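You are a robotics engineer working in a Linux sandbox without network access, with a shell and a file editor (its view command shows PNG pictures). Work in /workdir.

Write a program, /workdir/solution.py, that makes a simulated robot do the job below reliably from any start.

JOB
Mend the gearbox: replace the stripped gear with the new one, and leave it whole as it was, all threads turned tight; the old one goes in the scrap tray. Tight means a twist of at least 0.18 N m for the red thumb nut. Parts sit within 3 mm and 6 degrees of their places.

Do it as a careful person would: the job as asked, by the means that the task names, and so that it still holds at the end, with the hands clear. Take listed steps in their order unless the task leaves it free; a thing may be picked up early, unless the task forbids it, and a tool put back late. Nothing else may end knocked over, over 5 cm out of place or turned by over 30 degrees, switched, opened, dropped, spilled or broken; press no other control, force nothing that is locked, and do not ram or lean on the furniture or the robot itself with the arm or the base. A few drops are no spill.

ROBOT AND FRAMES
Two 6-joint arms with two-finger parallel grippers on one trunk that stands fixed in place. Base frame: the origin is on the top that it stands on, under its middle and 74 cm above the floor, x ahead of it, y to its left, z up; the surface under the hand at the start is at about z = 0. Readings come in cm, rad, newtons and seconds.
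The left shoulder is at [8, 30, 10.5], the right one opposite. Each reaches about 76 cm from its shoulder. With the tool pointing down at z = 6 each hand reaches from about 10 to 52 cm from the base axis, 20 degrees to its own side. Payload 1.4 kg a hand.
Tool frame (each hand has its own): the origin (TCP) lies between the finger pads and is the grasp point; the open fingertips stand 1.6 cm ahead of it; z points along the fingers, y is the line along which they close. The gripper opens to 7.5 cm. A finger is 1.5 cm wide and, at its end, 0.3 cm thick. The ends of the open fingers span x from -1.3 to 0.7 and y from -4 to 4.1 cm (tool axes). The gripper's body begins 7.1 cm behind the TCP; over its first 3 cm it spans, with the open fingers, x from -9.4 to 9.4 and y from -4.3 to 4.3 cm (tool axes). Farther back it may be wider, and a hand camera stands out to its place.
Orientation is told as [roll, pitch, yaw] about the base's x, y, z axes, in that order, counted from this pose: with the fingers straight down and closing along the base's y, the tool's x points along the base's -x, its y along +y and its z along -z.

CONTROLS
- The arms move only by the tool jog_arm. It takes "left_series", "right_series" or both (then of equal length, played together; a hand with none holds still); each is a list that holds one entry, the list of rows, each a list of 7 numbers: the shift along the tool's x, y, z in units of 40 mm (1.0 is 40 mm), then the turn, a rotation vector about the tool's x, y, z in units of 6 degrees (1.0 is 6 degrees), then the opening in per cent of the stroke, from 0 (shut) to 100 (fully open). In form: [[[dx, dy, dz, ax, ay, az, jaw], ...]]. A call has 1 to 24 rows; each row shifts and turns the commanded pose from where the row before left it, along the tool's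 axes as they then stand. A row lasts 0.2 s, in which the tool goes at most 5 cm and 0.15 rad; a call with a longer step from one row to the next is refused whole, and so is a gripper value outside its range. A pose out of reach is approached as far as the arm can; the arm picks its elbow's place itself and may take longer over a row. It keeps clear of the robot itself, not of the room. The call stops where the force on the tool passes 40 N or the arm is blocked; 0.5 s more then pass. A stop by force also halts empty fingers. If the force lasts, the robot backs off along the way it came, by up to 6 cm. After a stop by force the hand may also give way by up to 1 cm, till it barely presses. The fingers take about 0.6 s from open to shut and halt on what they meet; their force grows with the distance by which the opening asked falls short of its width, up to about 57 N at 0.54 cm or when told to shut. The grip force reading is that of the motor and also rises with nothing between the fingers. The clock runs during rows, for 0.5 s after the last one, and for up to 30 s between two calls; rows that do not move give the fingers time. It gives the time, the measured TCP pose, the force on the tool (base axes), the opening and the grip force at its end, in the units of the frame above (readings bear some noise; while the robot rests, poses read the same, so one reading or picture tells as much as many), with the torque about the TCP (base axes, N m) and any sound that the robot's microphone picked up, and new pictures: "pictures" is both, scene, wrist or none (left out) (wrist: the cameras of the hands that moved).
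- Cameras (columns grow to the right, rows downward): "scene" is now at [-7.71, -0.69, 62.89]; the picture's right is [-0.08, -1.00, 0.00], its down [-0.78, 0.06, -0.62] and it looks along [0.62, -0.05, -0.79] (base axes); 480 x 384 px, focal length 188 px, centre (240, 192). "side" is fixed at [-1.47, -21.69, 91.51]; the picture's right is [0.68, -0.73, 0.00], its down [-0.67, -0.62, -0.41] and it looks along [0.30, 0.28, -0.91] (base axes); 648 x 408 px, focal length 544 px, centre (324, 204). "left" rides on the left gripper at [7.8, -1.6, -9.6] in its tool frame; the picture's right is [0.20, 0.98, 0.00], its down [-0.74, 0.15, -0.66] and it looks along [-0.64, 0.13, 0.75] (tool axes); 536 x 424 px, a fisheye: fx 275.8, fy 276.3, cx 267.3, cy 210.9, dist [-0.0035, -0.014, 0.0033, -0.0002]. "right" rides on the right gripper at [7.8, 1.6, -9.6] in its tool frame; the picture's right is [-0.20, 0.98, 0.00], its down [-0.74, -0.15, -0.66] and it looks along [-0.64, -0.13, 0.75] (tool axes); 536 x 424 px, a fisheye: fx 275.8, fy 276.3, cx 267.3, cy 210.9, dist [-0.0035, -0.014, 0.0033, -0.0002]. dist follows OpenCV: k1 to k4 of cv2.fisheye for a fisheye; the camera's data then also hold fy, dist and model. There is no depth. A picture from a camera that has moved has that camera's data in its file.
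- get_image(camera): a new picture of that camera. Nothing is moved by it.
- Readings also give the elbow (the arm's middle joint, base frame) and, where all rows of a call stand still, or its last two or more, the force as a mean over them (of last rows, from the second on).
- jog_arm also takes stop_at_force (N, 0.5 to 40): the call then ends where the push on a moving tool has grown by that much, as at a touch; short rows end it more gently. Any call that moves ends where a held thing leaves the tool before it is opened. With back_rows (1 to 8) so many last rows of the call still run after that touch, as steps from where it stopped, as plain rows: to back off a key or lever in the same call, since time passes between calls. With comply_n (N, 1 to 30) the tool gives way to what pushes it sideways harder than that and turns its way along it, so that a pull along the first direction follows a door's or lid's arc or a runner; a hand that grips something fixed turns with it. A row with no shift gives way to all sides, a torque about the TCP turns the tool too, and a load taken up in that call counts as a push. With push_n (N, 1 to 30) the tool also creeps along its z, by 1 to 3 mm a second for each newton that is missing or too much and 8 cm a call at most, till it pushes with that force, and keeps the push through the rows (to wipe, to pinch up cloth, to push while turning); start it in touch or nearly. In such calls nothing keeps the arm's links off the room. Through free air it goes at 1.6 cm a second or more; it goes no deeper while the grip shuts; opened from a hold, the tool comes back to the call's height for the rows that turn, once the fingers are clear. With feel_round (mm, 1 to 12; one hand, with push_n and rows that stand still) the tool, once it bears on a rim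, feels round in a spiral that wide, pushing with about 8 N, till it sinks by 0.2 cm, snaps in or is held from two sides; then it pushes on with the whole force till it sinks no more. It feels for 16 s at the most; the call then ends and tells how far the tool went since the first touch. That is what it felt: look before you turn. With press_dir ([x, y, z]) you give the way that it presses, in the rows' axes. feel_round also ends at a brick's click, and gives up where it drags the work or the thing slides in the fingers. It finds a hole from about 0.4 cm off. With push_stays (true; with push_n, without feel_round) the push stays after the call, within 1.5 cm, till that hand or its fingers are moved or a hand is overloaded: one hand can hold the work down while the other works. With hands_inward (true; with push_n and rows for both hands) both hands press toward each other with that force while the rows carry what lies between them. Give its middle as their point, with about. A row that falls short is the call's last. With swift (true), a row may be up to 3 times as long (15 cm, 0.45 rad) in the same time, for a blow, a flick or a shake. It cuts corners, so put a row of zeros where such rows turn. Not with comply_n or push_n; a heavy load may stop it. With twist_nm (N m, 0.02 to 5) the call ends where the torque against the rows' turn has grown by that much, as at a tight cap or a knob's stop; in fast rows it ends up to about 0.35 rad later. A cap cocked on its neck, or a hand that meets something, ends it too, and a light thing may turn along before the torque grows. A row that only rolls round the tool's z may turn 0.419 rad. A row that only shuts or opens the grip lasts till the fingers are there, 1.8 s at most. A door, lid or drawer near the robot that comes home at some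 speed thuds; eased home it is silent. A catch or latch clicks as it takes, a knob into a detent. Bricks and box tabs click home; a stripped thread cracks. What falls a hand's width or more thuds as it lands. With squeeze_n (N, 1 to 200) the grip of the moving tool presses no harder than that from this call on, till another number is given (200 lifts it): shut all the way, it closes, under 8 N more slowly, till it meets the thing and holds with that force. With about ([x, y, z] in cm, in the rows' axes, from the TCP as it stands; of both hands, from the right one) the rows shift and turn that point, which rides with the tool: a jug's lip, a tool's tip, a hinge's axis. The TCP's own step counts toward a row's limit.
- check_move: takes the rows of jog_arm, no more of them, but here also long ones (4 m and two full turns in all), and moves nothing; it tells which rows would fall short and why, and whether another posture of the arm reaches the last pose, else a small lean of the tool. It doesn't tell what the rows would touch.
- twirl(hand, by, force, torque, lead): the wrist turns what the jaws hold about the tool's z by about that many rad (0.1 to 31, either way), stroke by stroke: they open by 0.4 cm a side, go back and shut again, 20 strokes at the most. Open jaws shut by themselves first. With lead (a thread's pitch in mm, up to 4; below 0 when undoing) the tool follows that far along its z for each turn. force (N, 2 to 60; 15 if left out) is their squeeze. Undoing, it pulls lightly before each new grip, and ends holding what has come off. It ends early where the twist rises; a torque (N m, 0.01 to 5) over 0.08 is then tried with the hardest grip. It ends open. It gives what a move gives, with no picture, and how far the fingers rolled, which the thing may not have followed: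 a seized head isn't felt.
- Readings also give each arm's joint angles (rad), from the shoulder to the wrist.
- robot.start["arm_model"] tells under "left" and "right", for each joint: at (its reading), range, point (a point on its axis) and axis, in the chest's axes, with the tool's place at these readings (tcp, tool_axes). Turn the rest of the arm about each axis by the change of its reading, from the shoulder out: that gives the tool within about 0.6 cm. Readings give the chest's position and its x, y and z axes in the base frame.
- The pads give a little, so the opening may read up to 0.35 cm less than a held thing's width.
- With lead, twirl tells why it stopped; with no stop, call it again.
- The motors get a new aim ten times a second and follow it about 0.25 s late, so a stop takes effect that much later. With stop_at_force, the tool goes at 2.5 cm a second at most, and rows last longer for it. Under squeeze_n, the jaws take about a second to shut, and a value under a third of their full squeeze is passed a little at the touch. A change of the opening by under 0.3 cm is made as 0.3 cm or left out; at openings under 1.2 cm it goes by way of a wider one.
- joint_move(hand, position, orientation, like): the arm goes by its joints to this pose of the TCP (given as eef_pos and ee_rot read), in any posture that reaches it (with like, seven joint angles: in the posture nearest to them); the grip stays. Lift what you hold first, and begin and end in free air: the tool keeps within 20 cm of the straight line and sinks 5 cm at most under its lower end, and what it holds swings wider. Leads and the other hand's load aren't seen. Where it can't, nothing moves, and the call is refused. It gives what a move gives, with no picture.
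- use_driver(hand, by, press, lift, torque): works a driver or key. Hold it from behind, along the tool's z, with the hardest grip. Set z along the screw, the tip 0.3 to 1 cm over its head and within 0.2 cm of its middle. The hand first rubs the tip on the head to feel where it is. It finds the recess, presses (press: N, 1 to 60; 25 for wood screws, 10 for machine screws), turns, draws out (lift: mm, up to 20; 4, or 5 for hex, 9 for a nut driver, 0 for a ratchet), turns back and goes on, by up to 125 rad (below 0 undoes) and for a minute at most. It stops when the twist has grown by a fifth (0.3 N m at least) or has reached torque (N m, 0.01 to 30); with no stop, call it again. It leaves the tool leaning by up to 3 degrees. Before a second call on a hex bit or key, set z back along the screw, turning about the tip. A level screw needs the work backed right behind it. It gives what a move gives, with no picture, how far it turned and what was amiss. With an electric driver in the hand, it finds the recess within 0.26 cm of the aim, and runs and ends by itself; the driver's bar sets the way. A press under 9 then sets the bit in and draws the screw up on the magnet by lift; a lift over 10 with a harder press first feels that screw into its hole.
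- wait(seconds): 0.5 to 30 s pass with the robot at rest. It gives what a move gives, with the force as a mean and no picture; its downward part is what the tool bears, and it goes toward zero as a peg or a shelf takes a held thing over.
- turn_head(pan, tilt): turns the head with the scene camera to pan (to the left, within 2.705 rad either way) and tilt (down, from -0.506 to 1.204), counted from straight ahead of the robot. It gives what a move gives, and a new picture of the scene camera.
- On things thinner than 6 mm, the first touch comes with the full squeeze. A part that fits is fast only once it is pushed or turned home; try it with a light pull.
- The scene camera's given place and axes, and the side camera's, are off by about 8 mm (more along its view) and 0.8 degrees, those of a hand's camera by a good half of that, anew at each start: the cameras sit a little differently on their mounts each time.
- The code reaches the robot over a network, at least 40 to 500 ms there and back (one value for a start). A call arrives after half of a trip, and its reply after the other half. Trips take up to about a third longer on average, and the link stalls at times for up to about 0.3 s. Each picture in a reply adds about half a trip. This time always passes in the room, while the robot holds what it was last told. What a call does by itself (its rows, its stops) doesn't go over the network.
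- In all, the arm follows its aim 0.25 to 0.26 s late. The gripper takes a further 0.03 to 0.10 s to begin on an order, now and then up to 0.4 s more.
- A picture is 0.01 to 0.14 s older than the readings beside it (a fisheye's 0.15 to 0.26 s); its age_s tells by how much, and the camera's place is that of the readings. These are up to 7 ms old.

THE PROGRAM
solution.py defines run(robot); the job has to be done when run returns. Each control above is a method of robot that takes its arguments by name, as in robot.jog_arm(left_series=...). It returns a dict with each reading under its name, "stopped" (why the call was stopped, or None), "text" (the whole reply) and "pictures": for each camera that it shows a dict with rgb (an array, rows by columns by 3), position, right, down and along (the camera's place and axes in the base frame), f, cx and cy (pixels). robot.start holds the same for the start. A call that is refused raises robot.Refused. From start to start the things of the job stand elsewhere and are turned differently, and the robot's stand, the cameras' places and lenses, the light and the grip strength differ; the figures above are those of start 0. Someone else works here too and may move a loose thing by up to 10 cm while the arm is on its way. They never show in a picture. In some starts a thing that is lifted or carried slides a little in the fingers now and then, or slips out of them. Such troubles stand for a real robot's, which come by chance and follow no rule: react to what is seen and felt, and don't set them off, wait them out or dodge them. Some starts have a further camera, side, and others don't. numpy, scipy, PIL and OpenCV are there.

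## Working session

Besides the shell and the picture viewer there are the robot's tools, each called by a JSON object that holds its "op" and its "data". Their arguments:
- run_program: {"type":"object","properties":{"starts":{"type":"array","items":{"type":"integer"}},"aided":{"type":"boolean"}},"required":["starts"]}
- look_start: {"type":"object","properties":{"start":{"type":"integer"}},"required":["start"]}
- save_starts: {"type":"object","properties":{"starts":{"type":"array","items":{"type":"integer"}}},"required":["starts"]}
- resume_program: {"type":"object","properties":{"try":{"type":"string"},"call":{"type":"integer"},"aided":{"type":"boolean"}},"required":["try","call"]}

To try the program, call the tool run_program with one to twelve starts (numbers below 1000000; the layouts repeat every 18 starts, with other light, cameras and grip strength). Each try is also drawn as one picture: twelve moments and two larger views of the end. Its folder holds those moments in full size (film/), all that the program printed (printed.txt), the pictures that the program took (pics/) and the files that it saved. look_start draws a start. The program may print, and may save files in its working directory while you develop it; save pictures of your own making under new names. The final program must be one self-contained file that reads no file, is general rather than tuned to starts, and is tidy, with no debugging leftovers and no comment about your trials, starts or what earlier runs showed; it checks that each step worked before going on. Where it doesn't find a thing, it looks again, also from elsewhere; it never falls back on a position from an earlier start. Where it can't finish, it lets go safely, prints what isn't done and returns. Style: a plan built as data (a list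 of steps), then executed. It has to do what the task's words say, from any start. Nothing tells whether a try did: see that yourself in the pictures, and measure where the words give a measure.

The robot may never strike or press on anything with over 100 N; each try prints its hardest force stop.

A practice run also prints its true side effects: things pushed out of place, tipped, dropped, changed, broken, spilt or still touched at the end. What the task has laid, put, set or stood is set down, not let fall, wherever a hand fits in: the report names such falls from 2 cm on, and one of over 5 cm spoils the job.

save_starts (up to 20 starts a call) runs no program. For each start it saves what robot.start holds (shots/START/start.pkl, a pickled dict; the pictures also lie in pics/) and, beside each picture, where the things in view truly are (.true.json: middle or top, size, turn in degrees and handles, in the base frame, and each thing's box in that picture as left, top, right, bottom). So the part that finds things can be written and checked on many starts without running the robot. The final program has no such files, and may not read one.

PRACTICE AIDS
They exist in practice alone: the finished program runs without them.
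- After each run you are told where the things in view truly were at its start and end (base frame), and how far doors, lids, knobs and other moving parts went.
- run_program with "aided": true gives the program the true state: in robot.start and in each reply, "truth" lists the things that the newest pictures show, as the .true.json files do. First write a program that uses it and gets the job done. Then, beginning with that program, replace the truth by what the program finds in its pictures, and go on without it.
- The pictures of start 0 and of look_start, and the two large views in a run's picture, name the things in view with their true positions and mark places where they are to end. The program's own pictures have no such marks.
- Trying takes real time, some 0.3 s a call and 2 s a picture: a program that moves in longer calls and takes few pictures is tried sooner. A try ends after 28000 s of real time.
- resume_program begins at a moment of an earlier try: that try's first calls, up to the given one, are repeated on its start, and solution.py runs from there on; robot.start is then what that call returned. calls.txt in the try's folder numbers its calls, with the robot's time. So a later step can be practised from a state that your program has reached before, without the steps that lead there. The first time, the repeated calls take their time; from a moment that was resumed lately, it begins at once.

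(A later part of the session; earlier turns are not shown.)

```bash
cd /workdir; cat src/d_hand.py src/e_find.py
```

```text
# ---------------------------------------------------------------- the hands

STROKE = 7.5
ROLL_LIMIT = 2.0
TRAVEL_HEIGHT = 11.0
CAMERA_MOUNT = {"right": (7.8141, 1.6117, -9.7106, -0.5146, -0.6324, 1.6902),
                "left": (7.8137, -1.6174, -9.6511, -0.5996, -0.4884, 1.3037)}
# Corners of a finger's outline as its hand's camera sees it: x, y beyond the pad, z.
FINGER = np.array([[0.595, 2.39, -5.175], [0.6, 0.735, -1.185], [0.575, 0.26, 1.57],
                   [0.45, 0.015, 1.64], [-0.8, -0.035, 1.24], [-5.7, 0.245, -4.27]])
# How far friction keeps each joint behind its aim.
LAG = np.array([5, 10, 10, 9, 7, 8]) * 1e-3


def finger_outline(width, sign):
    return FINGER * [1, sign, 1] + [0, sign * width / 2, 0]


def finger_edges(width):
    edges = []
    for s in (1, -1):
        corners = finger_outline(width, s)
        sides = [((0, s, 0), 24, (0.05, 0.95)), ((0, s, 0), 12, (0.1, 0.9)), ((0, 0, 1), 2, (0.4, 0.6)),
                 ((0, -s, 0.5), 3, (0.15, 0.6)), ((0, -s, 0), 30, (0.06, 0.8))]
        for start, end, (side, count, span) in zip(corners, corners[1:], sides):
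            edges.append(straight_edge(start, end, side, RED, count, span))
    return np.vstack(edges)


class Link:
    """Passes calls to the robot and keeps the newest readings."""

    def __init__(self, robot):
        self.robot = robot
        self.readings = robot.start

    def call(self, name, **arguments):
        try:
            reply = getattr(self.robot, name)(**arguments)
        except self.robot.Refused as refusal:
            raise Trouble(f"{name} was refused: {refusal}") from refusal
        if "left_eef_pos" in reply:
            self.readings = reply
        return reply


class Hand:
    """One arm with its gripper and camera.

    The joints are soft, so the hand keeps apart what it has told them (aim), what they
    read (joints) and what these readings are off by (offset).
    """

    def __init__(self, link, side):
        self.link, self.side = link, side
        self.chain = Chain(link.robot.start, side)
        self.offset = np.zeros(6)
        self.mount = from_vector(CAMERA_MOUNT[side])
        self.jaw = 100.0
        self.load = None
        self.aim = self.joints()
        self.goal = self.aim.copy()

    def reading(self, name):
        return self.link.readings[f"{self.side}_{name}"]

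    def joints(self):
        read = pose(self.reading("eef_pos"), Rotation.from_euler("xyz", self.reading("ee_rot")).as_rotvec())
        joints = self.chain.backward(read @ FINGERS_DOWN)
        return np.array(self.reading("joint angles"))[Chain.JOINTS] if joints is None else joints

    def pose_at(self, joints):
        return self.chain.forward(joints + self.offset)

    def tool(self):
        return self.pose_at(self.joints())

    def exact(self, goal):
        """Joint readings at which the tool has the goal pose, or None."""
        joints = self.chain.backward(goal)
        return None if joints is None else joints - self.offset

    def solve(self, goal):
        """Like exact, but leans the tool outward where the wrist cannot bend far enough."""
        outward = unit(goal[:2, 3] - self.chain.foot)
        lean = 0.0
        while lean < 0.7:
            leaned = goal.copy()
            leaned[:3, :3] = pose(turn=lean * np.array([outward[1], -outward[0], 0]))[:3, :3] @ goal[:3, :3]
            joints = self.exact(leaned)
            margin = self.chain.margin(joints)
            if margin > 0.035:
                return joints
            if joints is not None and abs(joints[5]) > ROLL_LIMIT:
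                break
            lean += np.clip((0.035 - margin) / 3, 0.004, 0.08)
        raise Trouble(f"the {self.side} hand cannot reach {goal[:3, 3].round(1)}")

    def strain(self, goal):
        """How awkward it is for the arm to work at a pose and to rise from it."""
        try:
            joints = [self.solve(raised(goal, height)) for height in (0, 3)]
        except Trouble:
            return np.inf
        leans = [length(self.pose_at(some)[:3, 2] - goal[:3, 2]) for some in joints]
        roll = self.chain.mirror * joints[0][5]
        return 100 * leans[0] + 30 * leans[1] + 0.2 * (roll - 0.6) ** 2 + 10 * max(0, abs(roll) - 1.6)

    def path(self, first, goal, step, turn=0.13):
        """Joint angles on the way to a pose, round the arm's foot, by at most step and turn in a row."""
        last = self.solve(goal)
        start = self.pose_at(first)
        ends = self.chain.polar(start), self.chain.polar(goal)
        count = max(length(goal[:3, 3] - start[:3, 3]) / step, np.abs(last - first)[[0, 3, 4, 5]].sum() / turn)
        count = int(np.ceil(count + 1e-6))
        shares = np.arange(1, count) / count
        if count > 3:
            shares = np.r_[0.4 / count, shares, 1 - 0.4 / count]
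        path = []
        for share in shares:
            between = self.pose_at(first + share * (last - first))
            between[:3, 3] = self.chain.position(*(ends[0] + share * (ends[1] - ends[0])))
            path.append(self.solve(between))
        return path + [last]

    def route(self, goal):
        """The way to a pose that passes over the things on the table: up, across and down."""
        start = self.pose_at(self.goal)
        if apart(start, goal) < 1 and abs(wrap(yaw_of(start) - yaw_of(goal))) < 0.3:
            return self.path(self.goal, goal, 1.2)
        height = max(TRAVEL_HEIGHT, min(start[2, 3], goal[2, 3]))
        route = [self.goal]
        if start[2, 3] < height - 0.2:
            route += self.path(route[-1], raised(start, height - start[2, 3]), 1.2)
        route += self.path(route[-1], raised(goal, max(0, height - goal[2, 3])), 2.5)
        if goal[2, 3] < height:
            route += self.path(route[-1], goal, 1.2)
        return route[1:]

    def rows(self, aims):
        poses = [self.chain.forward(joints) for joints in [self.aim, *aims]]
        steps = [to_vector(inverse(a) @ b) for a, b in zip(poses, poses[1:])]
        return [[*map(float, np.r_[step[:3] / 4, np.degrees(step[3:]) / 6]), self.jaw] for step in steps]

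    def passable(self, path):
        """How many steps of a path the arm can take before it would meet the robot itself."""
        reply = self.link.call("check_move", **{f"{self.side}_series": [self.rows(path)]})
        short = re.search(r"\d+", reply.get(f"{self.side} hand would fall short", ""))
        return int(short.group()) - 1 if short else len(path)

    def allows(self, goal):
        """Whether the arm can travel to a pose."""
        try:
            route = self.route(goal)
        except Trouble:
            return False
        route = route[::-int(np.ceil(len(route) / 24))][::-1]
        return self.passable(route) == len(route)

    def sweep(self, goal):
        """The lowest and the highest yaw that the tool can roll to from a pose."""
        step, limits = 0.16, []
        for way in (-1, 1):
            path = []
            for turn in way * step * np.arange(24):
                joints = self.exact(goal @ pose(turn=(0, 0, -turn)))
                if self.chain.margin(joints) < 0.035 or turn and abs(joints[5]) > ROLL_LIMIT - 0.12:
                    break
                path.append(joints)
            count = self.passable(path) if path else 0
            limits.append(yaw_of(goal) + way * step * (count - 1 - (count < len(path))))
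        if limits[1] - limits[0] < 0.6:
            raise Trouble(f"the {self.side} hand has no room to turn")
        return limits

    def play(self, aims, **options):
        """Lead the aim through these joint angles. Returns whether a twist ended the move."""
        fine = [self.aim]
        for aim, row in zip(aims, np.array(self.rows(aims))):
            count = int(np.ceil(max(length(row[:3]) / 1.15, length(row[3:6]) / 1.38, 1e-6)))
            fine += list(np.linspace(fine[-1], aim, count + 1)[1:])
        for first in range(1, len(fine), 24):
            batch = fine[first:first + 24]
            reply = self.link.call("jog_arm", **{f"{self.side}_series": [self.rows(batch)]}, **options)
            self.aim = batch[-1]
            stopped = reply["stopped"] or ("out of reach" if "out of reach" in reply["text"] else None)
            if stopped:
                note("STOP", self.side, stopped[:70])  #D
                self.aim = self.goal = self.joints()
                if "twist_nm" in options and "torque" in stopped:
                    return True
                raise Trouble(f"the {self.side} hand was {stopped}")
        return False

    def follow(self, path, **options):
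        """Take the joints along a path, each aimed ahead by what its friction holds back."""
        lead = np.clip(self.aim - self.goal, -LAG, LAG)
        aims = []
        for joints in path:
            lead = np.clip(lead + 4 * (joints - self.goal), -LAG, LAG)
            aims.append(joints + lead)
            self.goal = joints
        stopped = self.play(aims, **options)
        lags(self, path, lead)  #D
        return stopped

    def move(self, goal, step):
        self.follow(self.path(self.goal, goal, step))

    def lift(self, height, step=1.0):
        self.move(raised(self.pose_at(self.goal), height), step)

    def travel(self, goal):
        self.follow(self.route(goal))

    def relax(self):
        """Stop pressing on whatever the tool touches."""
        self.goal = self.joints()
        self.play([self.goal])

    def settle(self, goal, tolerance=0.07, tries=8):
        """Nudge the joints until the tool rests within the tolerance of the goal."""
        self.goal = self.solve(goal)
        for attempt in range(tries + 1):
            joints = self.joints()
            jacobian = self.chain.jacobian(joints + self.offset)[1]
            missing = self.goal - joints
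            error = jacobian @ missing
            level = abs(error[2]) < max(0.15, 2 * tolerance) and length(error[3:]) < 0.015
            if level and length(error[:2]) < tolerance or attempt == tries:
                break
            if level and length(error[:2]) < 0.25:
                missing = np.r_[0, 0, 0, np.linalg.solve(jacobian[:2, 3:5], error[:2]), 0]
            way = np.sign(missing) * (np.abs(missing) > 0.0015)
            aim = joints + np.abs(way) * missing + way * LAG
            stuck = (way != 0) & ((aim - self.aim) * way < 0.002)
            aim = np.where(stuck, self.aim + way * np.clip(np.abs(missing), 0.002, 0.02), aim)
            self.play([aim, aim])
        note(self.side, "settle", attempt, error[:3]) if length(error[:3]) > 0.35 else 0  #D
        return length(error[:2])

    def grip(self, opening, squeeze=None):
        """Set the jaws to an opening in cm."""
        self.jaw = float(np.clip(opening / STROKE * 100, 0, 100))
        self.play([self.aim], **({} if squeeze is None else {"squeeze_n": squeeze}))
        return self.reading("width")

    def roll(self, angle, turn=0.13, **options):
        """Turn about the tool's z; a positive angle does up a thread."""
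        goal = self.pose_at(self.goal) @ pose(turn=(0, 0, angle))
        return self.follow(self.path(self.goal, goal, 1, turn), **options)

    def look(self):
        """A picture from the hand's camera, placed by the corrected readings, the gripper masked."""
        self.link.call("wait", seconds=0.5)
        picture = Picture(self.link.call("get_image", camera=self.side)["pictures"][self.side])
        picture.pose = self.tool() @ self.mount
        picture.width = self.reading("width")
        self.mask_gripper(picture)
        keep(self, picture)  #D
        return picture

    def mask_gripper(self, picture):
        rows, columns = np.indices(picture.free.shape)
        picture.free[(rows > 330) | (np.hypot(columns - picture.centre[0], rows - picture.centre[1]) > 270)] = 0
        gripper = np.zeros_like(picture.free)
        for sign in (1, -1):
            corners = finger_outline(picture.width, sign)
            corners = np.vstack([corners, corners[-1] + [0, 2 * sign, -2.5], corners[0] + [0, 0, -2]])
            outline = np.vstack([np.linspace(a, b, 8) for a, b in zip(corners, corners[1:])])
            cv2.fillPoly(gripper, [np.int32(picture.project(apply(inverse(self.mount), outline)).round())], 1)
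        picture.free[cv2.dilate(gripper, np.ones((7, 7))) > 0] = 0

    def fit_mount(self, pictures):
        """Find where the camera sits on the gripper from the outlines of the open fingers."""
        nominal, change = from_vector(CAMERA_MOUNT[self.side]), np.zeros(6)
        prior = np.array([0.3, 0.3, 0.5, 0.005, 0.005, 0.005]) ** -2
        edges = [finger_edges(picture.width) for picture in pictures]
        points = np.vstack(edges)[:, :3]
        for picture in pictures:
            picture.free[:] = 1
        for reach in (20, 14, 10, 6, 4, 3, 2, 2, 2):
            seen_as = inverse(nominal @ from_vector(change))
            found = [find_edges(picture, seen_as, some, reach) for picture, some in zip(pictures, edges)]
            pixels, across, weight, _ = map(np.concatenate, zip(*found))

            def misses(vector):
                seen = apply(inverse(nominal @ from_vector(vector)), points)
                return ((pictures[0].project(seen) - pixels) * across).sum(1)

            change, miss = robust_steps(misses, change, weight, max(0.6, reach / 2.5), prior)
        self.mount = nominal @ from_vector(change)
        return ((np.abs(miss) < 0.7) & (weight > 0)).mean()

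    def fit_offset(self, views, case):
        """Find the joints' offsets from views of the gearbox: (joints, its pose in the camera's frame)."""
        def misses(unknown):
            placed = pose((*unknown[6:8], 0)) @ case @ upright(0, 0, 0, unknown[8])
            rows = []
            for joints, seen_as in views:
                by_arm = self.chain.forward(joints + unknown[:6])
                by_sight = placed @ inverse(self.mount @ seen_as)
                rows.append(to_vector(inverse(by_arm) @ by_sight) * [10, 10, 10, 200, 200, 200])
            return np.r_[np.ravel(rows), unknown / [0.03, 0.03, 0.03, 0.03, 0.03, 0.03, 1.5, 1.5, 0.1]]

        result = least_squares(misses, np.zeros(9))
        self.offset = result.x[:6]
        note(self.side, "offset", np.degrees(self.offset).round(1), result.x[6:], np.abs(result.fun[:-9]).max())  #D
        return np.abs(result.fun[:-9]).max()


# ----------------------------------------------------- finding things by colour

def chroma(colours):
    """Red and blue against green, as logarithms."""
    logs = np.log(np.maximum(colours, 0) + 8)
    return logs[..., [0, 2]] - logs[..., 1:2]


def ramp(values, low, high):
    return np.clip((values - low) / (high - low), 0, 1)


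def commonest_chroma(colours):
    values = chroma(colours)
    mode = np.median(values, 0)
    for radius in (0.3, 0.2, 0.12, 0.08, 0.06, 0.06):
        mode = values[length(values - mode) <= max(radius, length(values - mode).min())].mean(0)
    return mode


# Each of these rates colours from 0 to 1, given their chroma against that of the table.

def redness(tint, colours):
    return ramp(tint[..., 0], 0.35, 0.65)


def greyness(tint, colours):
    return ramp(tint @ [-1, 1], 0.1, 0.4)


def blueness(tint, colours):
    return ramp(-tint[..., 0], 0.25, 0.38)


def whiteness(tint, colours):
    brightness = np.sqrt(np.maximum(colours[..., 0], 0) / 255)
    return greyness(tint, colours) * brightness * (1.2 - blueness(tint, colours))


def yellowness(tint, colours):
    return ramp(-tint[..., 1], 0.05, 0.3) * (1 - redness(tint, colours))


def grey_or_red(tint, colours):
    return np.maximum(greyness(tint, colours), redness(tint, colours))


class Chart:
    """A picture redrawn from above as if all of it lay at one height."""

    def __init__(self, picture, z, centre, half, cell):
        self.cell = cell
        steps = [np.arange(c - h, c + h, cell) for c, h in zip(centre, np.broadcast_to(half, 2))]
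        self.points = np.stack(np.meshgrid(*steps, [z], indexing="ij"), -1)[:, :, 0]
        pixels = picture.pixels(self.points)
        self.colours, self.shown = picture.colours(pixels), picture.shows(pixels)

    def rate(self, rating, table):
        return rating(chroma(self.colours) - table, self.colours)

    def match(self, feature, half, turns):
        """Places and turns at which a round or oblong patch stands out, with scores, best first."""
        border = 0.6 + 0.1 * np.max(half)
        size = int((np.hypot(*np.broadcast_to(half, 2)) + border + 0.5) / self.cell)
        offsets = np.stack(np.mgrid[-size:size + 1, -size:size + 1], -1) * self.cell

        def mean(layer, kernel):
            kernel = np.float32(kernel / kernel.sum())
            return cv2.filter2D(np.float32(layer * self.shown), -1, kernel, borderType=cv2.BORDER_CONSTANT)

        scores = []
        for yaw in turns:
            local = offsets @ upright(0, 0, 0, yaw)[:2, :2]
            beyond = length(local) - half if np.ndim(half) == 0 else (np.abs(local) - half).max(-1)
            patch, ring = beyond < 0, (beyond > 0.4) & (beyond < 0.4 + border)
            sides = [ring & (way * local[..., axis] > 0) for way in (1, -1) for axis in (0, 1)]
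            inside = mean(feature, patch) / np.maximum(mean(1, patch), 0.75)
            outside = [1 - mean(1 - feature, side) / np.maximum(mean(1, side), 0.4) for side in sides]
            scores.append(inside - np.max(outside, 0))
        best, turn = np.max(scores, 0), np.asarray(turns)[np.argmax(scores, 0)]
        peaks = (best == ndimage.maximum_filter(best, 2 * int(1.5 / self.cell) + 1)) & (best > 0.08)
        found = [(best[i, j], self.points[i, j], turn[i, j]) for i, j in np.argwhere(peaks)]
        return sorted(found, key=lambda peak: -peak[0])


# What the program knows of each kind of thing: its edge model; the colour, half size and height
# of the patch that gives it away; half its footprint and its height; and, for a part, how high
# above its lower face the TCP goes, and how wide it is there.
Kind = namedtuple("Kind", "model colour patch patch_z half top grip_z width")
CASE = Kind(None, grey_or_red, (9.4, 3.5), CASE_TOP, (10.8, 5.6), 7.5, None, None)
TRAY = Kind(None, redness, (6.3, 5.3), 2.5, (6.5, 5.5), 3.2, None, None)
NUT = Kind(nut_model, redness, 1.3, 1.0, (1.3, 1.3), NUT_HEIGHT, 2.1, 2.5)
COVER = Kind(cover_model, redness, (2.1, 0.7), 1.5, CASE_HALF, HANDLE_TOP, 2.45, 1.15)
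NEW_GEAR = Kind(gear_model, whiteness, 2.0, 1.0, (2.4, 2.4), GEAR_HEIGHT, 2.7, 1.6)
OLD_GEAR = NEW_GEAR._replace(colour=yellowness)


class Thing:
    """Something on the table. A part of the gearbox has a seat: its pose in the gearbox's frame."""

    def __init__(self, name, kind, seat=None, fitted=False):
        self.name, self.kind, self.seat, self.fitted = name, kind, seat, fitted
        self.round = np.ndim(kind.patch) == 0
        self.pose = None  # where it was last seen
        self.held = None  # its pose in the tool's frame while a hand has it

    def distance(self, points):
        """How far points are from its bounding box."""
        local = apply(inverse(self.pose), points)
        beyond = np.abs(local) - [*self.kind.half, 0]
        beyond[..., 2] = local[..., 2] - self.kind.top
        return length(np.maximum(beyond, 0))

    def covers(self, other):
        """Whether a pose lies within its footprint."""
        return (np.abs(apply(inverse(self.pose), other[:3, 3])[:2]) < self.kind.half).all()

    def hides(self, points, picture):
        """Which points it may hide in a picture."""
        local, half = inverse(self.pose), np.add(self.kind.half, 0.7)
        return behind_box(apply(local, points), apply(local, picture.pose[:3, 3]),
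                          [*-half, -1], [*half, 0.8 * self.kind.top])

    def sightings(self, picture, table, floor, centre, half):
        """Poses at which its colour and size show if it stands at the floor's height, with scores."""
        kind = self.kind
        chart = Chart(picture, floor + kind.patch_z, centre, half, np.clip(np.min(kind.patch) / 8, 0.2, 0.4))
        yaw = -np.pi / 2 if self.pose is None else yaw_of(self.pose)
        turns = [yaw] if self.round else yaw + np.radians(np.arange(-90, 90, 6))
        found = chart.match(chart.rate(kind.colour, table), kind.patch, turns)
        return [(score, upright(*point[:2], floor, turn)) for score, point, turn in found]


WORK_CENTRE, WORK_HALF = (26, 0), (24, 46)
# Points on the outside of the gripper and its camera, in the tool's frame.
GRIPPER = np.array([(x, way * y, z) for way in (1, -1) for x, y, z in (
    (0, 2.3, 1.6), (-2.5, 2.6, -0.5), (0.6, 2.8, -1.2), (-4, 3, -2.4), (-5.7, 3, -4.3), (0.6, 4.5, -5.2),
    (-9.4, 4.3, -7.1), (-4.5, 4.3, -7.1), (4.5, 4.3, -7.1), (9.4, 4.3, -7.1), (11, 2, -9))])


class Room:
    """Where the table is bare and flat, and where other people's things may stand."""

    def __init__(self, picture, table, things):
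        self.chart = chart = Chart(picture, 0, WORK_CENTRE, WORK_HALF, 0.5)
        ours = np.any([thing.hides(chart.points.reshape(-1, 3), picture) for thing in things], 0)
        ours = ours.reshape(chart.shown.shape)
        wood = chart.shown & (chart.rate(lambda tint, _: length(tint), table) < 0.13)
        blue = chart.shown & (chart.rate(blueness, table) > 0.8)
        blue &= chart.colours[..., 1] > 0.4 * np.median(chart.colours[wood][:, 1])
        wood, blue = self.large_patches(wood), self.large_patches(blue)
        self.flat = np.maximum(self.depth(wood), self.depth(blue))
        self.open = self.depth(ndimage.binary_closing(wood | blue | ours, np.ones((5, 5))))
        self.wood = chart.points[::3, ::3][self.depth(wood & ~ours)[::3, ::3] > 2]

    @staticmethod
    def large_patches(mask):
        mask = ndimage.binary_opening(ndimage.median_filter(mask, 3), np.ones((5, 5)))
        labels, _ = ndimage.label(mask)
        return mask & (np.bincount(labels.ravel())[labels] > 500)

    def depth(self, mask):
        """How far each cell lies inside a region."""
        return ndimage.distance_transform_edt(np.pad(mask, 1))[1:-1, 1:-1] * self.chart.cell

    def read(self, layer, points):
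        cells = np.round((points[..., :2] - self.chart.points[0, 0, :2]) / self.chart.cell).astype(int)
        cells = np.clip(cells, 0, np.subtract(layer.shape, 1))
        return layer[cells[..., 0], cells[..., 1]]

    def table_chroma(self, picture):
        """The chroma that the table has in a picture."""
        pixels = picture.pixels(self.wood)[None]
        colours = picture.colours(pixels)[picture.shows(pixels)]
        return commonest_chroma(colours if len(colours) > 20 else picture.smooth[::8, ::8].reshape(-1, 3))

    def crowding(self, poses, shape, layer, things, wanted):
        """By how much a shape of points falls short of the wanted clearance, at each of many poses."""
        poses = np.asarray(poses)
        points = np.einsum("nij,kj->nki", poses[:, :3, :3], shape) + poses[:, None, :3, 3]
        clearance = np.min([self.read(layer, points)] + [thing.distance(points) for thing in things], 0)
        return np.maximum(wanted - clearance, 0).max(1) ** 2
```

```bash
cd /workdir; cat src/f_job.py src/z_main.py src/dbg.py src/mk.py src/xm.py
```

```text
# ------------------------------------------------- what is known, and looking

NARROW, WIDE = (8, 5, 3, 2, 2), (24, 16, 11, 7, 4, 3, 2, 2)
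ALL_ROUND = np.arange(24) * np.pi / 12
HEAD_POSES = ((0, 0.95), (0.35, 1.05), (-0.35, 1.05))
FLOORS = (0.2, WELL_FLOOR, COVER_TOP)


class Job:
    """The robot, the things, and how to find and approach them."""

    def __init__(self, robot):
        self.link = Link(robot)
        self.hands = {side: Hand(self.link, side) for side in ("right", "left")}
        self.case = Thing("gearbox", CASE)
        self.tray = Thing("scrap tray", TRAY)
        self.cover = Thing("cover", COVER, upright(0, 0, CASE_TOP), True)
        self.nuts = [Thing(f"{side} nut", NUT, upright(x, 0, COVER_TOP), True)
                     for side, x in (("right", STUD_X), ("left", -STUD_X))]
        self.old = Thing("stripped gear", OLD_GEAR, upright(SHAFT_X, 0, WELL_FLOOR), True)
        self.new = Thing("new gear", NEW_GEAR, upright(SHAFT_X, 0, WELL_FLOOR))
        self.parts = [self.cover, *self.nuts, self.old, self.new]
        self.room = None
        self.working = list(self.hands.values())

    def named(self, name):
        return {**self.hands, **{part.name: part for part in self.parts}}[name]

    def where(self, thing):
        return self.case.pose @ thing.seat if thing.fitted else thing.pose

    def lying(self, *but):
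        """The things that lie on the table."""
        return [thing for thing in (self.case, self.tray, *self.parts)
                if thing.pose is not None and not thing.fitted and thing.held is None and thing not in but]

    # -- moving

    def nearest_hand(self, *places):
        return min(self.hands.values(), key=lambda hand: max(hand.chain.polar(place)[0] for place in places))

    def rest(self, hand):
        hand.travel(pointing_down(*hand.chain.position(20, 0, 13), 0))
        self.working.remove(hand)

    def make_way(self, hand=None):
        """Put every hand but this one out of the way."""
        for other in [other for other in self.working if other is not hand]:
            self.rest(other)
        self.working = [hand] if hand else []

    def choose(self, hand, poses, costs=0.0):
        """The index of the tool pose that suits the arm best and leaves the gripper most room."""
        self.make_way(hand)
        others = [thing for thing in self.lying() if not thing.covers(poses[0])]
        costs = costs + self.room.crowding(poses, GRIPPER, self.room.open, others, 2.0)
        costs = costs + np.array([hand.strain(some) for some in poses])
        for index in np.argsort(costs):
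            if costs[index] < 40 and hand.allows(poses[index]):
                note("choose", hand.side, poses[index][:3, 3], np.degrees(yaw_of(poses[index])), costs[index], hand.solve(poses[index])[5])  #D
                return index
        raise Trouble(f"the {hand.side} hand cannot get to {poses[0][:3, 3].round(1)}")

    def hover(self, hand, place):
        """Bring a hand's camera to where it has a good view of a place."""
        distance, bearing, _ = hand.chain.polar(place)
        position = hand.chain.position(np.clip(distance, 17, 41), bearing, TRAVEL_HEIGHT + 1)
        poses = [pointing_down(*position, yaw) for yaw in ALL_ROUND[::2]]
        hand.travel(poses[self.choose(hand, poses)])

    def approach(self, hand, thing, options, costs=0.0):
        """Bring the tool over a thing, wherever it now is. Options are tool poses in the thing's frame."""
        for _ in range(4):
            before = thing.pose
            option = options[self.choose(hand, [before @ option for option in options], costs)]
            goal = before @ option
            hand.travel(raised(goal, max(TRAVEL_HEIGHT - goal[2, 3], 2)))
            if not self.spot(thing, hand.look()):
                self.seek(thing)
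            elif apart(goal, thing.pose @ option) < 2:
                return option
        raise Trouble(f"the {thing.name} does not stay where it is seen")

    # -- looking

    def fit(self, thing, picture, guess, reaches, tilt):
        """The fit of a thing near a guess, or None if it is not there."""
        if thing is self.case:
            ends = [np.sign(nut.seat[0, 3]) for nut in self.nuts if nut.fitted]
            model, least, share = case_model(ends, self.cover.fitted), 80, 0.55
        else:
            model, least, share = thing.kind.model, 30, 0.6
        fit = Fit(picture, levelled(guess), model, [2, 2, 1, tilt, tilt, 0.15], reaches)
        twins = [other for other in self.lying(thing) if other.kind.model is thing.kind.model is not None]
        note("fit", thing.name, fit.count, fit.share, v6(fit.pose), err(thing, fit.pose))  #D
        if fit.count < least or fit.share < share or abs(fit.pose[2, 3] - guess[2, 3]) > 2.5:
            return None
        return None if any(twin.covers(fit.pose) for twin in twins) else fit

    def sightings(self, thing, picture, centre, half):
        """The few likeliest poses of a thing by its colour."""
        table = self.room.table_chroma(picture)
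        found = []
        for floor in FLOORS if thing.seat is not None else [0]:
            found += [(score, place) for score, place in thing.sightings(picture, table, floor, centre, half)
                      if floor < 1 or self.case.covers(place)]
        return sorted(found, key=lambda sighting: -sighting[0])[:5]

    def spot(self, thing, picture, tilt=0.03):
        """Take a thing's pose from a hand's picture. Returns whether it shows there."""
        below = picture.pose[:2, 3] + 8 * picture.pose[:2, 2]
        if thing is self.tray:
            found = self.sightings(thing, picture, below, 24)
            note("tray", [(s, v6(p)) for s, p in found[:2]], err(thing, found[0][1]) if found else "")  #D
            poses = [place for score, place in found if score > 0.5]
        else:
            fits = [self.fit(thing, picture, thing.pose, reaches, tilt) for reaches in (NARROW, WIDE)]
            if not any(fits):
                fits = [self.fit(thing, picture, place, WIDE, 0.3)
                        for _, place in self.sightings(thing, picture, below, 22)]
            poses = [fit.pose for fit in sorted(filter(None, fits), key=lambda fit: -fit.count)]
        if poses:
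            lies_flat = thing is not self.case and tilt_of(poses[0]) < 0.12
            thing.pose = levelled(poses[0]) if lies_flat else poses[0]
        return bool(poses)

    def scene_pictures(self):
        yield Picture(self.link.call("get_image", camera="scene")["pictures"]["scene"])
        for pan, tilt in HEAD_POSES:
            yield Picture(self.link.call("turn_head", pan=pan, tilt=tilt)["pictures"]["scene"])

    def leads(self, thing):
        """Places to look for a thing: where it was, where the head's camera may see it, then all over."""
        if thing.pose is not None:
            yield thing.pose
        self.make_way()
        for _, place in self.sightings(thing, next(self.scene_pictures()), WORK_CENTRE, WORK_HALF)[:3]:
            yield place
        for x, y in ((22, -12), (32, -25), (34, -6), (22, 12), (32, 25), (34, 6)):
            yield upright(x, y, 0, -np.pi / 2)

    def seek(self, thing):
        """Look for a thing from one place after another."""
        for lead in self.leads(thing):
            note("seek", thing.name, lead[:3, 3])  #D
            hand = self.nearest_hand(lead)
            try:
                self.hover(hand, lead)
            except Trouble:
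                self.recover()
                continue
            thing.pose = lead if thing.pose is None else thing.pose
            if self.spot(thing, hand.look(), 0.15):
                return
        raise Trouble(f"the {thing.name} is not to be found")

    def watch(self, hand, picture):
        """See where the hand's load sits in its fingers."""
        part, tool = hand.load, hand.tool()
        if abs(hand.reading("width") - part.kind.width) > 0.5:
            raise Trouble(f"the {part.name} is no longer in the grip")
        firm, loose = [Fit(picture, tool @ part.held, part.kind.model, spread, reaches) for spread, reaches in (
            ([0.05, 0.05, 0.05, 0.005, 0.005, 0.005], NARROW[1:]), ([0.5, 0.1, 0.5, 0.02, 0.2, 0.02], WIDE))]
        best = loose if loose.count > 1.2 * firm.count + 4 else firm
        note("watch", part.name, firm.count, firm.share, loose.count, loose.share, v6(inverse(tool @ part.held) @ firm.pose), v6(inverse(tool @ part.held) @ loose.pose), err(part, best.pose))  #D
        if best.count > 20 and best.share > 0.5:
            part.held = inverse(tool) @ best.pose

    def recover(self):
        """After a trouble: note what has left the fingers, and let go of what is fixed."""
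        for hand in self.hands.values():
            part, width = hand.load, hand.reading("width")
            if part and abs(width - part.kind.width) > 0.5:
                place = hand.tool() @ part.held
                part.pose = upright(*place[:2, 3], 0, yaw_of(place))
                part.held = hand.load = None
            if hand.load is None and hand.jaw == 0:
                hand.relax()
                hand.grip(max(width + 1.3, 3))


# ------------------------------------------------------------------ the plan

Step = namedtuple("Step", "words action names", defaults=[()])
PLAN = [
    Step("look over the table", survey),
    Step("draw the hands back", draw_back),
    Step("calibrate the left hand", calibrate, ["left"]),
    Step("calibrate the right hand", calibrate, ["right"]),
    Step("undo the right nut", set_aside, ["right nut"]),
    Step("undo the left nut", set_aside, ["left nut"]),
    Step("lift the cover off", set_aside, ["cover"]),
    Step("find the stripped gear", tell_ends_apart),
    Step("put the stripped gear in the scrap tray", scrap, ["stripped gear"]),
    Step("fit the new gear", fit_gear, ["new gear"]),
    Step("fit the cover", fit_cover, ["cover"]),
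    Step("screw the right nut on", screw_on, ["right nut"]),
    Step("tighten the right nut", tighten, ["right nut"]),
    Step("screw the left nut on", screw_on, ["left nut"]),
    Step("tighten the left nut", tighten, ["left nut"]),
    Step("take the hands clear", draw_back),
]
TRIES = 6


def carry_out(job, step):
    """Try a step until it works. Returns the last trouble if it never does."""
    for _ in range(TRIES):
        try:
            note("==", step.words)  #D
            job.recover()
            step.action(job, *map(job.named, step.names))
            return None
        except Trouble as trouble:
            last = trouble
            note("TROUBLE", trouble)  #D
            print(step.words, "-", trouble)  #D
    return last


def give_up(job):
    """Set down what the hands hold and take them clear."""
    for hand in job.hands.values():
        with suppress(Trouble):
            job.recover()
            if hand.load:
                park(job, hand, [hand])
    with suppress(Trouble):
        job.make_way()


def run(robot):
    job = Job(robot)
    for index, step in enumerate(PLAN):
        trouble = carry_out(job, step)
        if trouble:
            give_up(job)
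            print(f"Stopped: {trouble}. Not done: {'; '.join(step.words for step in PLAN[index:])}.")
            return
    print("The gearbox is mended.")
RESUME=None
class Log:
    def __init__(s,robot):
        s.old=[]
        if RESUME: s.old=pickle.load(open(f'/workdir/runs/{RESUME[0]}/log.pkl','rb'))[:RESUME[1]+1]
        s.start=s.old[0][2] if s.old else robot.start
        s.r=robot;s.log=[('start',{},s.start)];s.Refused=robot.Refused;s.notes=[];s.truth=s.start.get('truth') or []
        global LOG;LOG=s
    def __getattr__(s,n):
        f=getattr(s.r,n)
        def g(**k):
            if len(s.log)<len(s.old):
                m,k0,o=s.old[len(s.log)];assert m==n,('replay differs',len(s.log),m,n)
                for key in k0:
                    if key.endswith('series'): assert np.shape(k0[key])==np.shape(k[key]) and np.allclose(k0[key],k[key],atol=0.02),('replay rows differ',len(s.log))
            else: o=f(**k)
            s.log.append((n,k,o))
            if o.get('pictures') and o.get('truth') is not None: s.truth=o['truth']
            for l in o.get('text','').split('\n'):
                if any(w in l for w in ('sound','heard','microphone')): note('SOUND',l)
            return o
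        return g
    def save(s): pickle.dump(s.log,open('log.pkl','wb'));open('notes.txt','w').write('\n'.join(s.notes)+'\n')
LOG=None
def _f(a):
    if isinstance(a,(float,np.floating)): return f'{a:.2f}'
    if isinstance(a,(np.ndarray,list,tuple)): return '['+' '.join(_f(x) for x in a)+']'
    return str(a)
def note(*a):
    t=' '.join(map(_f,a))
    if LOG is None: print(t)
    else: LOG.notes.append(f'[{len(LOG.log)-1}] '+t)
def truths(n): return [t for t in LOG.truth if n in t['name'] and 'centre' in t]
def tr(*names): return [(t['name'][:9],t['centre'],t['yaw'],t['tilt']) for n in names for t in truths(n)]
def v6(T):
    v=to_vector(T);return np.r_[v[:3],np.degrees(v[3:])]
def sheet(ims,cols,path='/workdir/dev/v.png'):
    h=max(i.shape[0] for i in ims);w=max(i.shape[1] for i in ims);rows=(len(ims)+cols-1)//cols;S=np.zeros((h*rows,w*cols,3),np.uint8)
    for k,i in enumerate(ims): S[k//cols*h:k//cols*h+i.shape[0],k%cols*w:k%cols*w+i.shape[1]]=i
    cv2.imwrite(path,S[...,::-1])
def drawfit(pic,f,z=3,box=None):
    edges,pixels,weight,miss,inv=f.dbg;P=pic.pixels(apply(f.pose,edges[:,:3]))
    if box is None: lo=np.maximum(P[inv].min(0)-12,0).astype(int);hi=(P[inv].max(0)+12).astype(int)
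    else: lo,hi=np.array(box[:2]),np.array(box[2:])
    im=cv2.resize(pic.rgb[lo[1]:hi[1],lo[0]:hi[0]],None,fx=z,fy=z,interpolation=cv2.INTER_CUBIC)
    for p,w,r,v in zip(P-lo,weight,miss,inv):
        if v: cv2.circle(im,tuple(int(round(x*16)) for x in (p+.5)*z-.5),16,(0,255,0) if w>0 and abs(r)<0.8 else (0,255,255),-1,cv2.LINE_AA,4)
    return im
def keep(hand,picture):
    if LOG: LOG.log[-1][2]['dbg']=dict(side=hand.side,pose=picture.pose,mount=hand.mount,width=picture.width,tool=hand.tool(),free=np.packbits(picture.free))
def load(run): return pickle.load(open(f'/workdir/runs/{run}/log.pkl','rb'))
def getpic(L,i):
    o=L[i][2];d=o['dbg'];p=Picture(o['pictures'][d['side']]);p.pose=d['pose'];p.width=d['width'];p.tool=d['tool'];p.truth=o.get('truth');p.free=np.unpackbits(d['free'])[:p.free.size].reshape(p.free.shape);return p
TNAME={'gearbox':'gearbox case','scrap tray':'scrap tray','cover':'gearbox cover','right nut':'thumb nut','left nut':'thumb nut','stripped gear':'stripped gear','new gear':'new gear'}
def err(thing,P):
    if LOG is None: return ''
    ts=truths(TNAME[thing.name])
    if not ts: return ''
    t=min(ts,key=lambda t:length(P[:2,3]-t['centre'][:2]))
    return 'e'+_f(np.r_[P[:2,3]-t['centre'][:2],P[2,3]-t['foot_top_z'][0]])+(f" y{np.degrees(wrap(yaw_of(P)-np.radians(t['yaw']),np.pi)):.0f}" if not thing.round else '')+(f" tilt{t['tilt']}" if t['tilt'] else '')
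def lags(hand,path,lead):
    if LOG is None or len(path)<4: return
    LOG.log[-1][2]['lag']=dict(side=hand.side,way=np.where(np.abs(lead)>=LAG*.99,np.sign(lead),0),lag=hand.aim-hand.joints(),load=hand.load and hand.load.name,jaw=hand.jaw,q=hand.goal)
import sys,glob,os
# mk.py [main.py] [resume_run call]   |   mk.py final      (xm.py = the job with logging)
os.chdir('/workdir/src');a=sys.argv[1:]
parts=sorted(glob.glob('[a-h]_*.py'));lib=''.join(open(p).read() for p in parts)+open('z_main.py').read()
if a and a[0]=='final':
    open('../solution.py','w').write(''.join(l for l in lib.splitlines(True) if not l.rstrip().endswith('#D')))
else:
    lib+=open('dbg.py').read();open('/workdir/dev/L.py','w').write(lib)
    if a: open('../solution.py','w').write(lib+open(a[0]).read()+(f"\nRESUME=('{a[1]}',{a[2]})\n" if len(a)>1 else ''))
run0=run
def run(robot):
    r=Log(robot)
    try: run0(r)
    finally: r.save()
```

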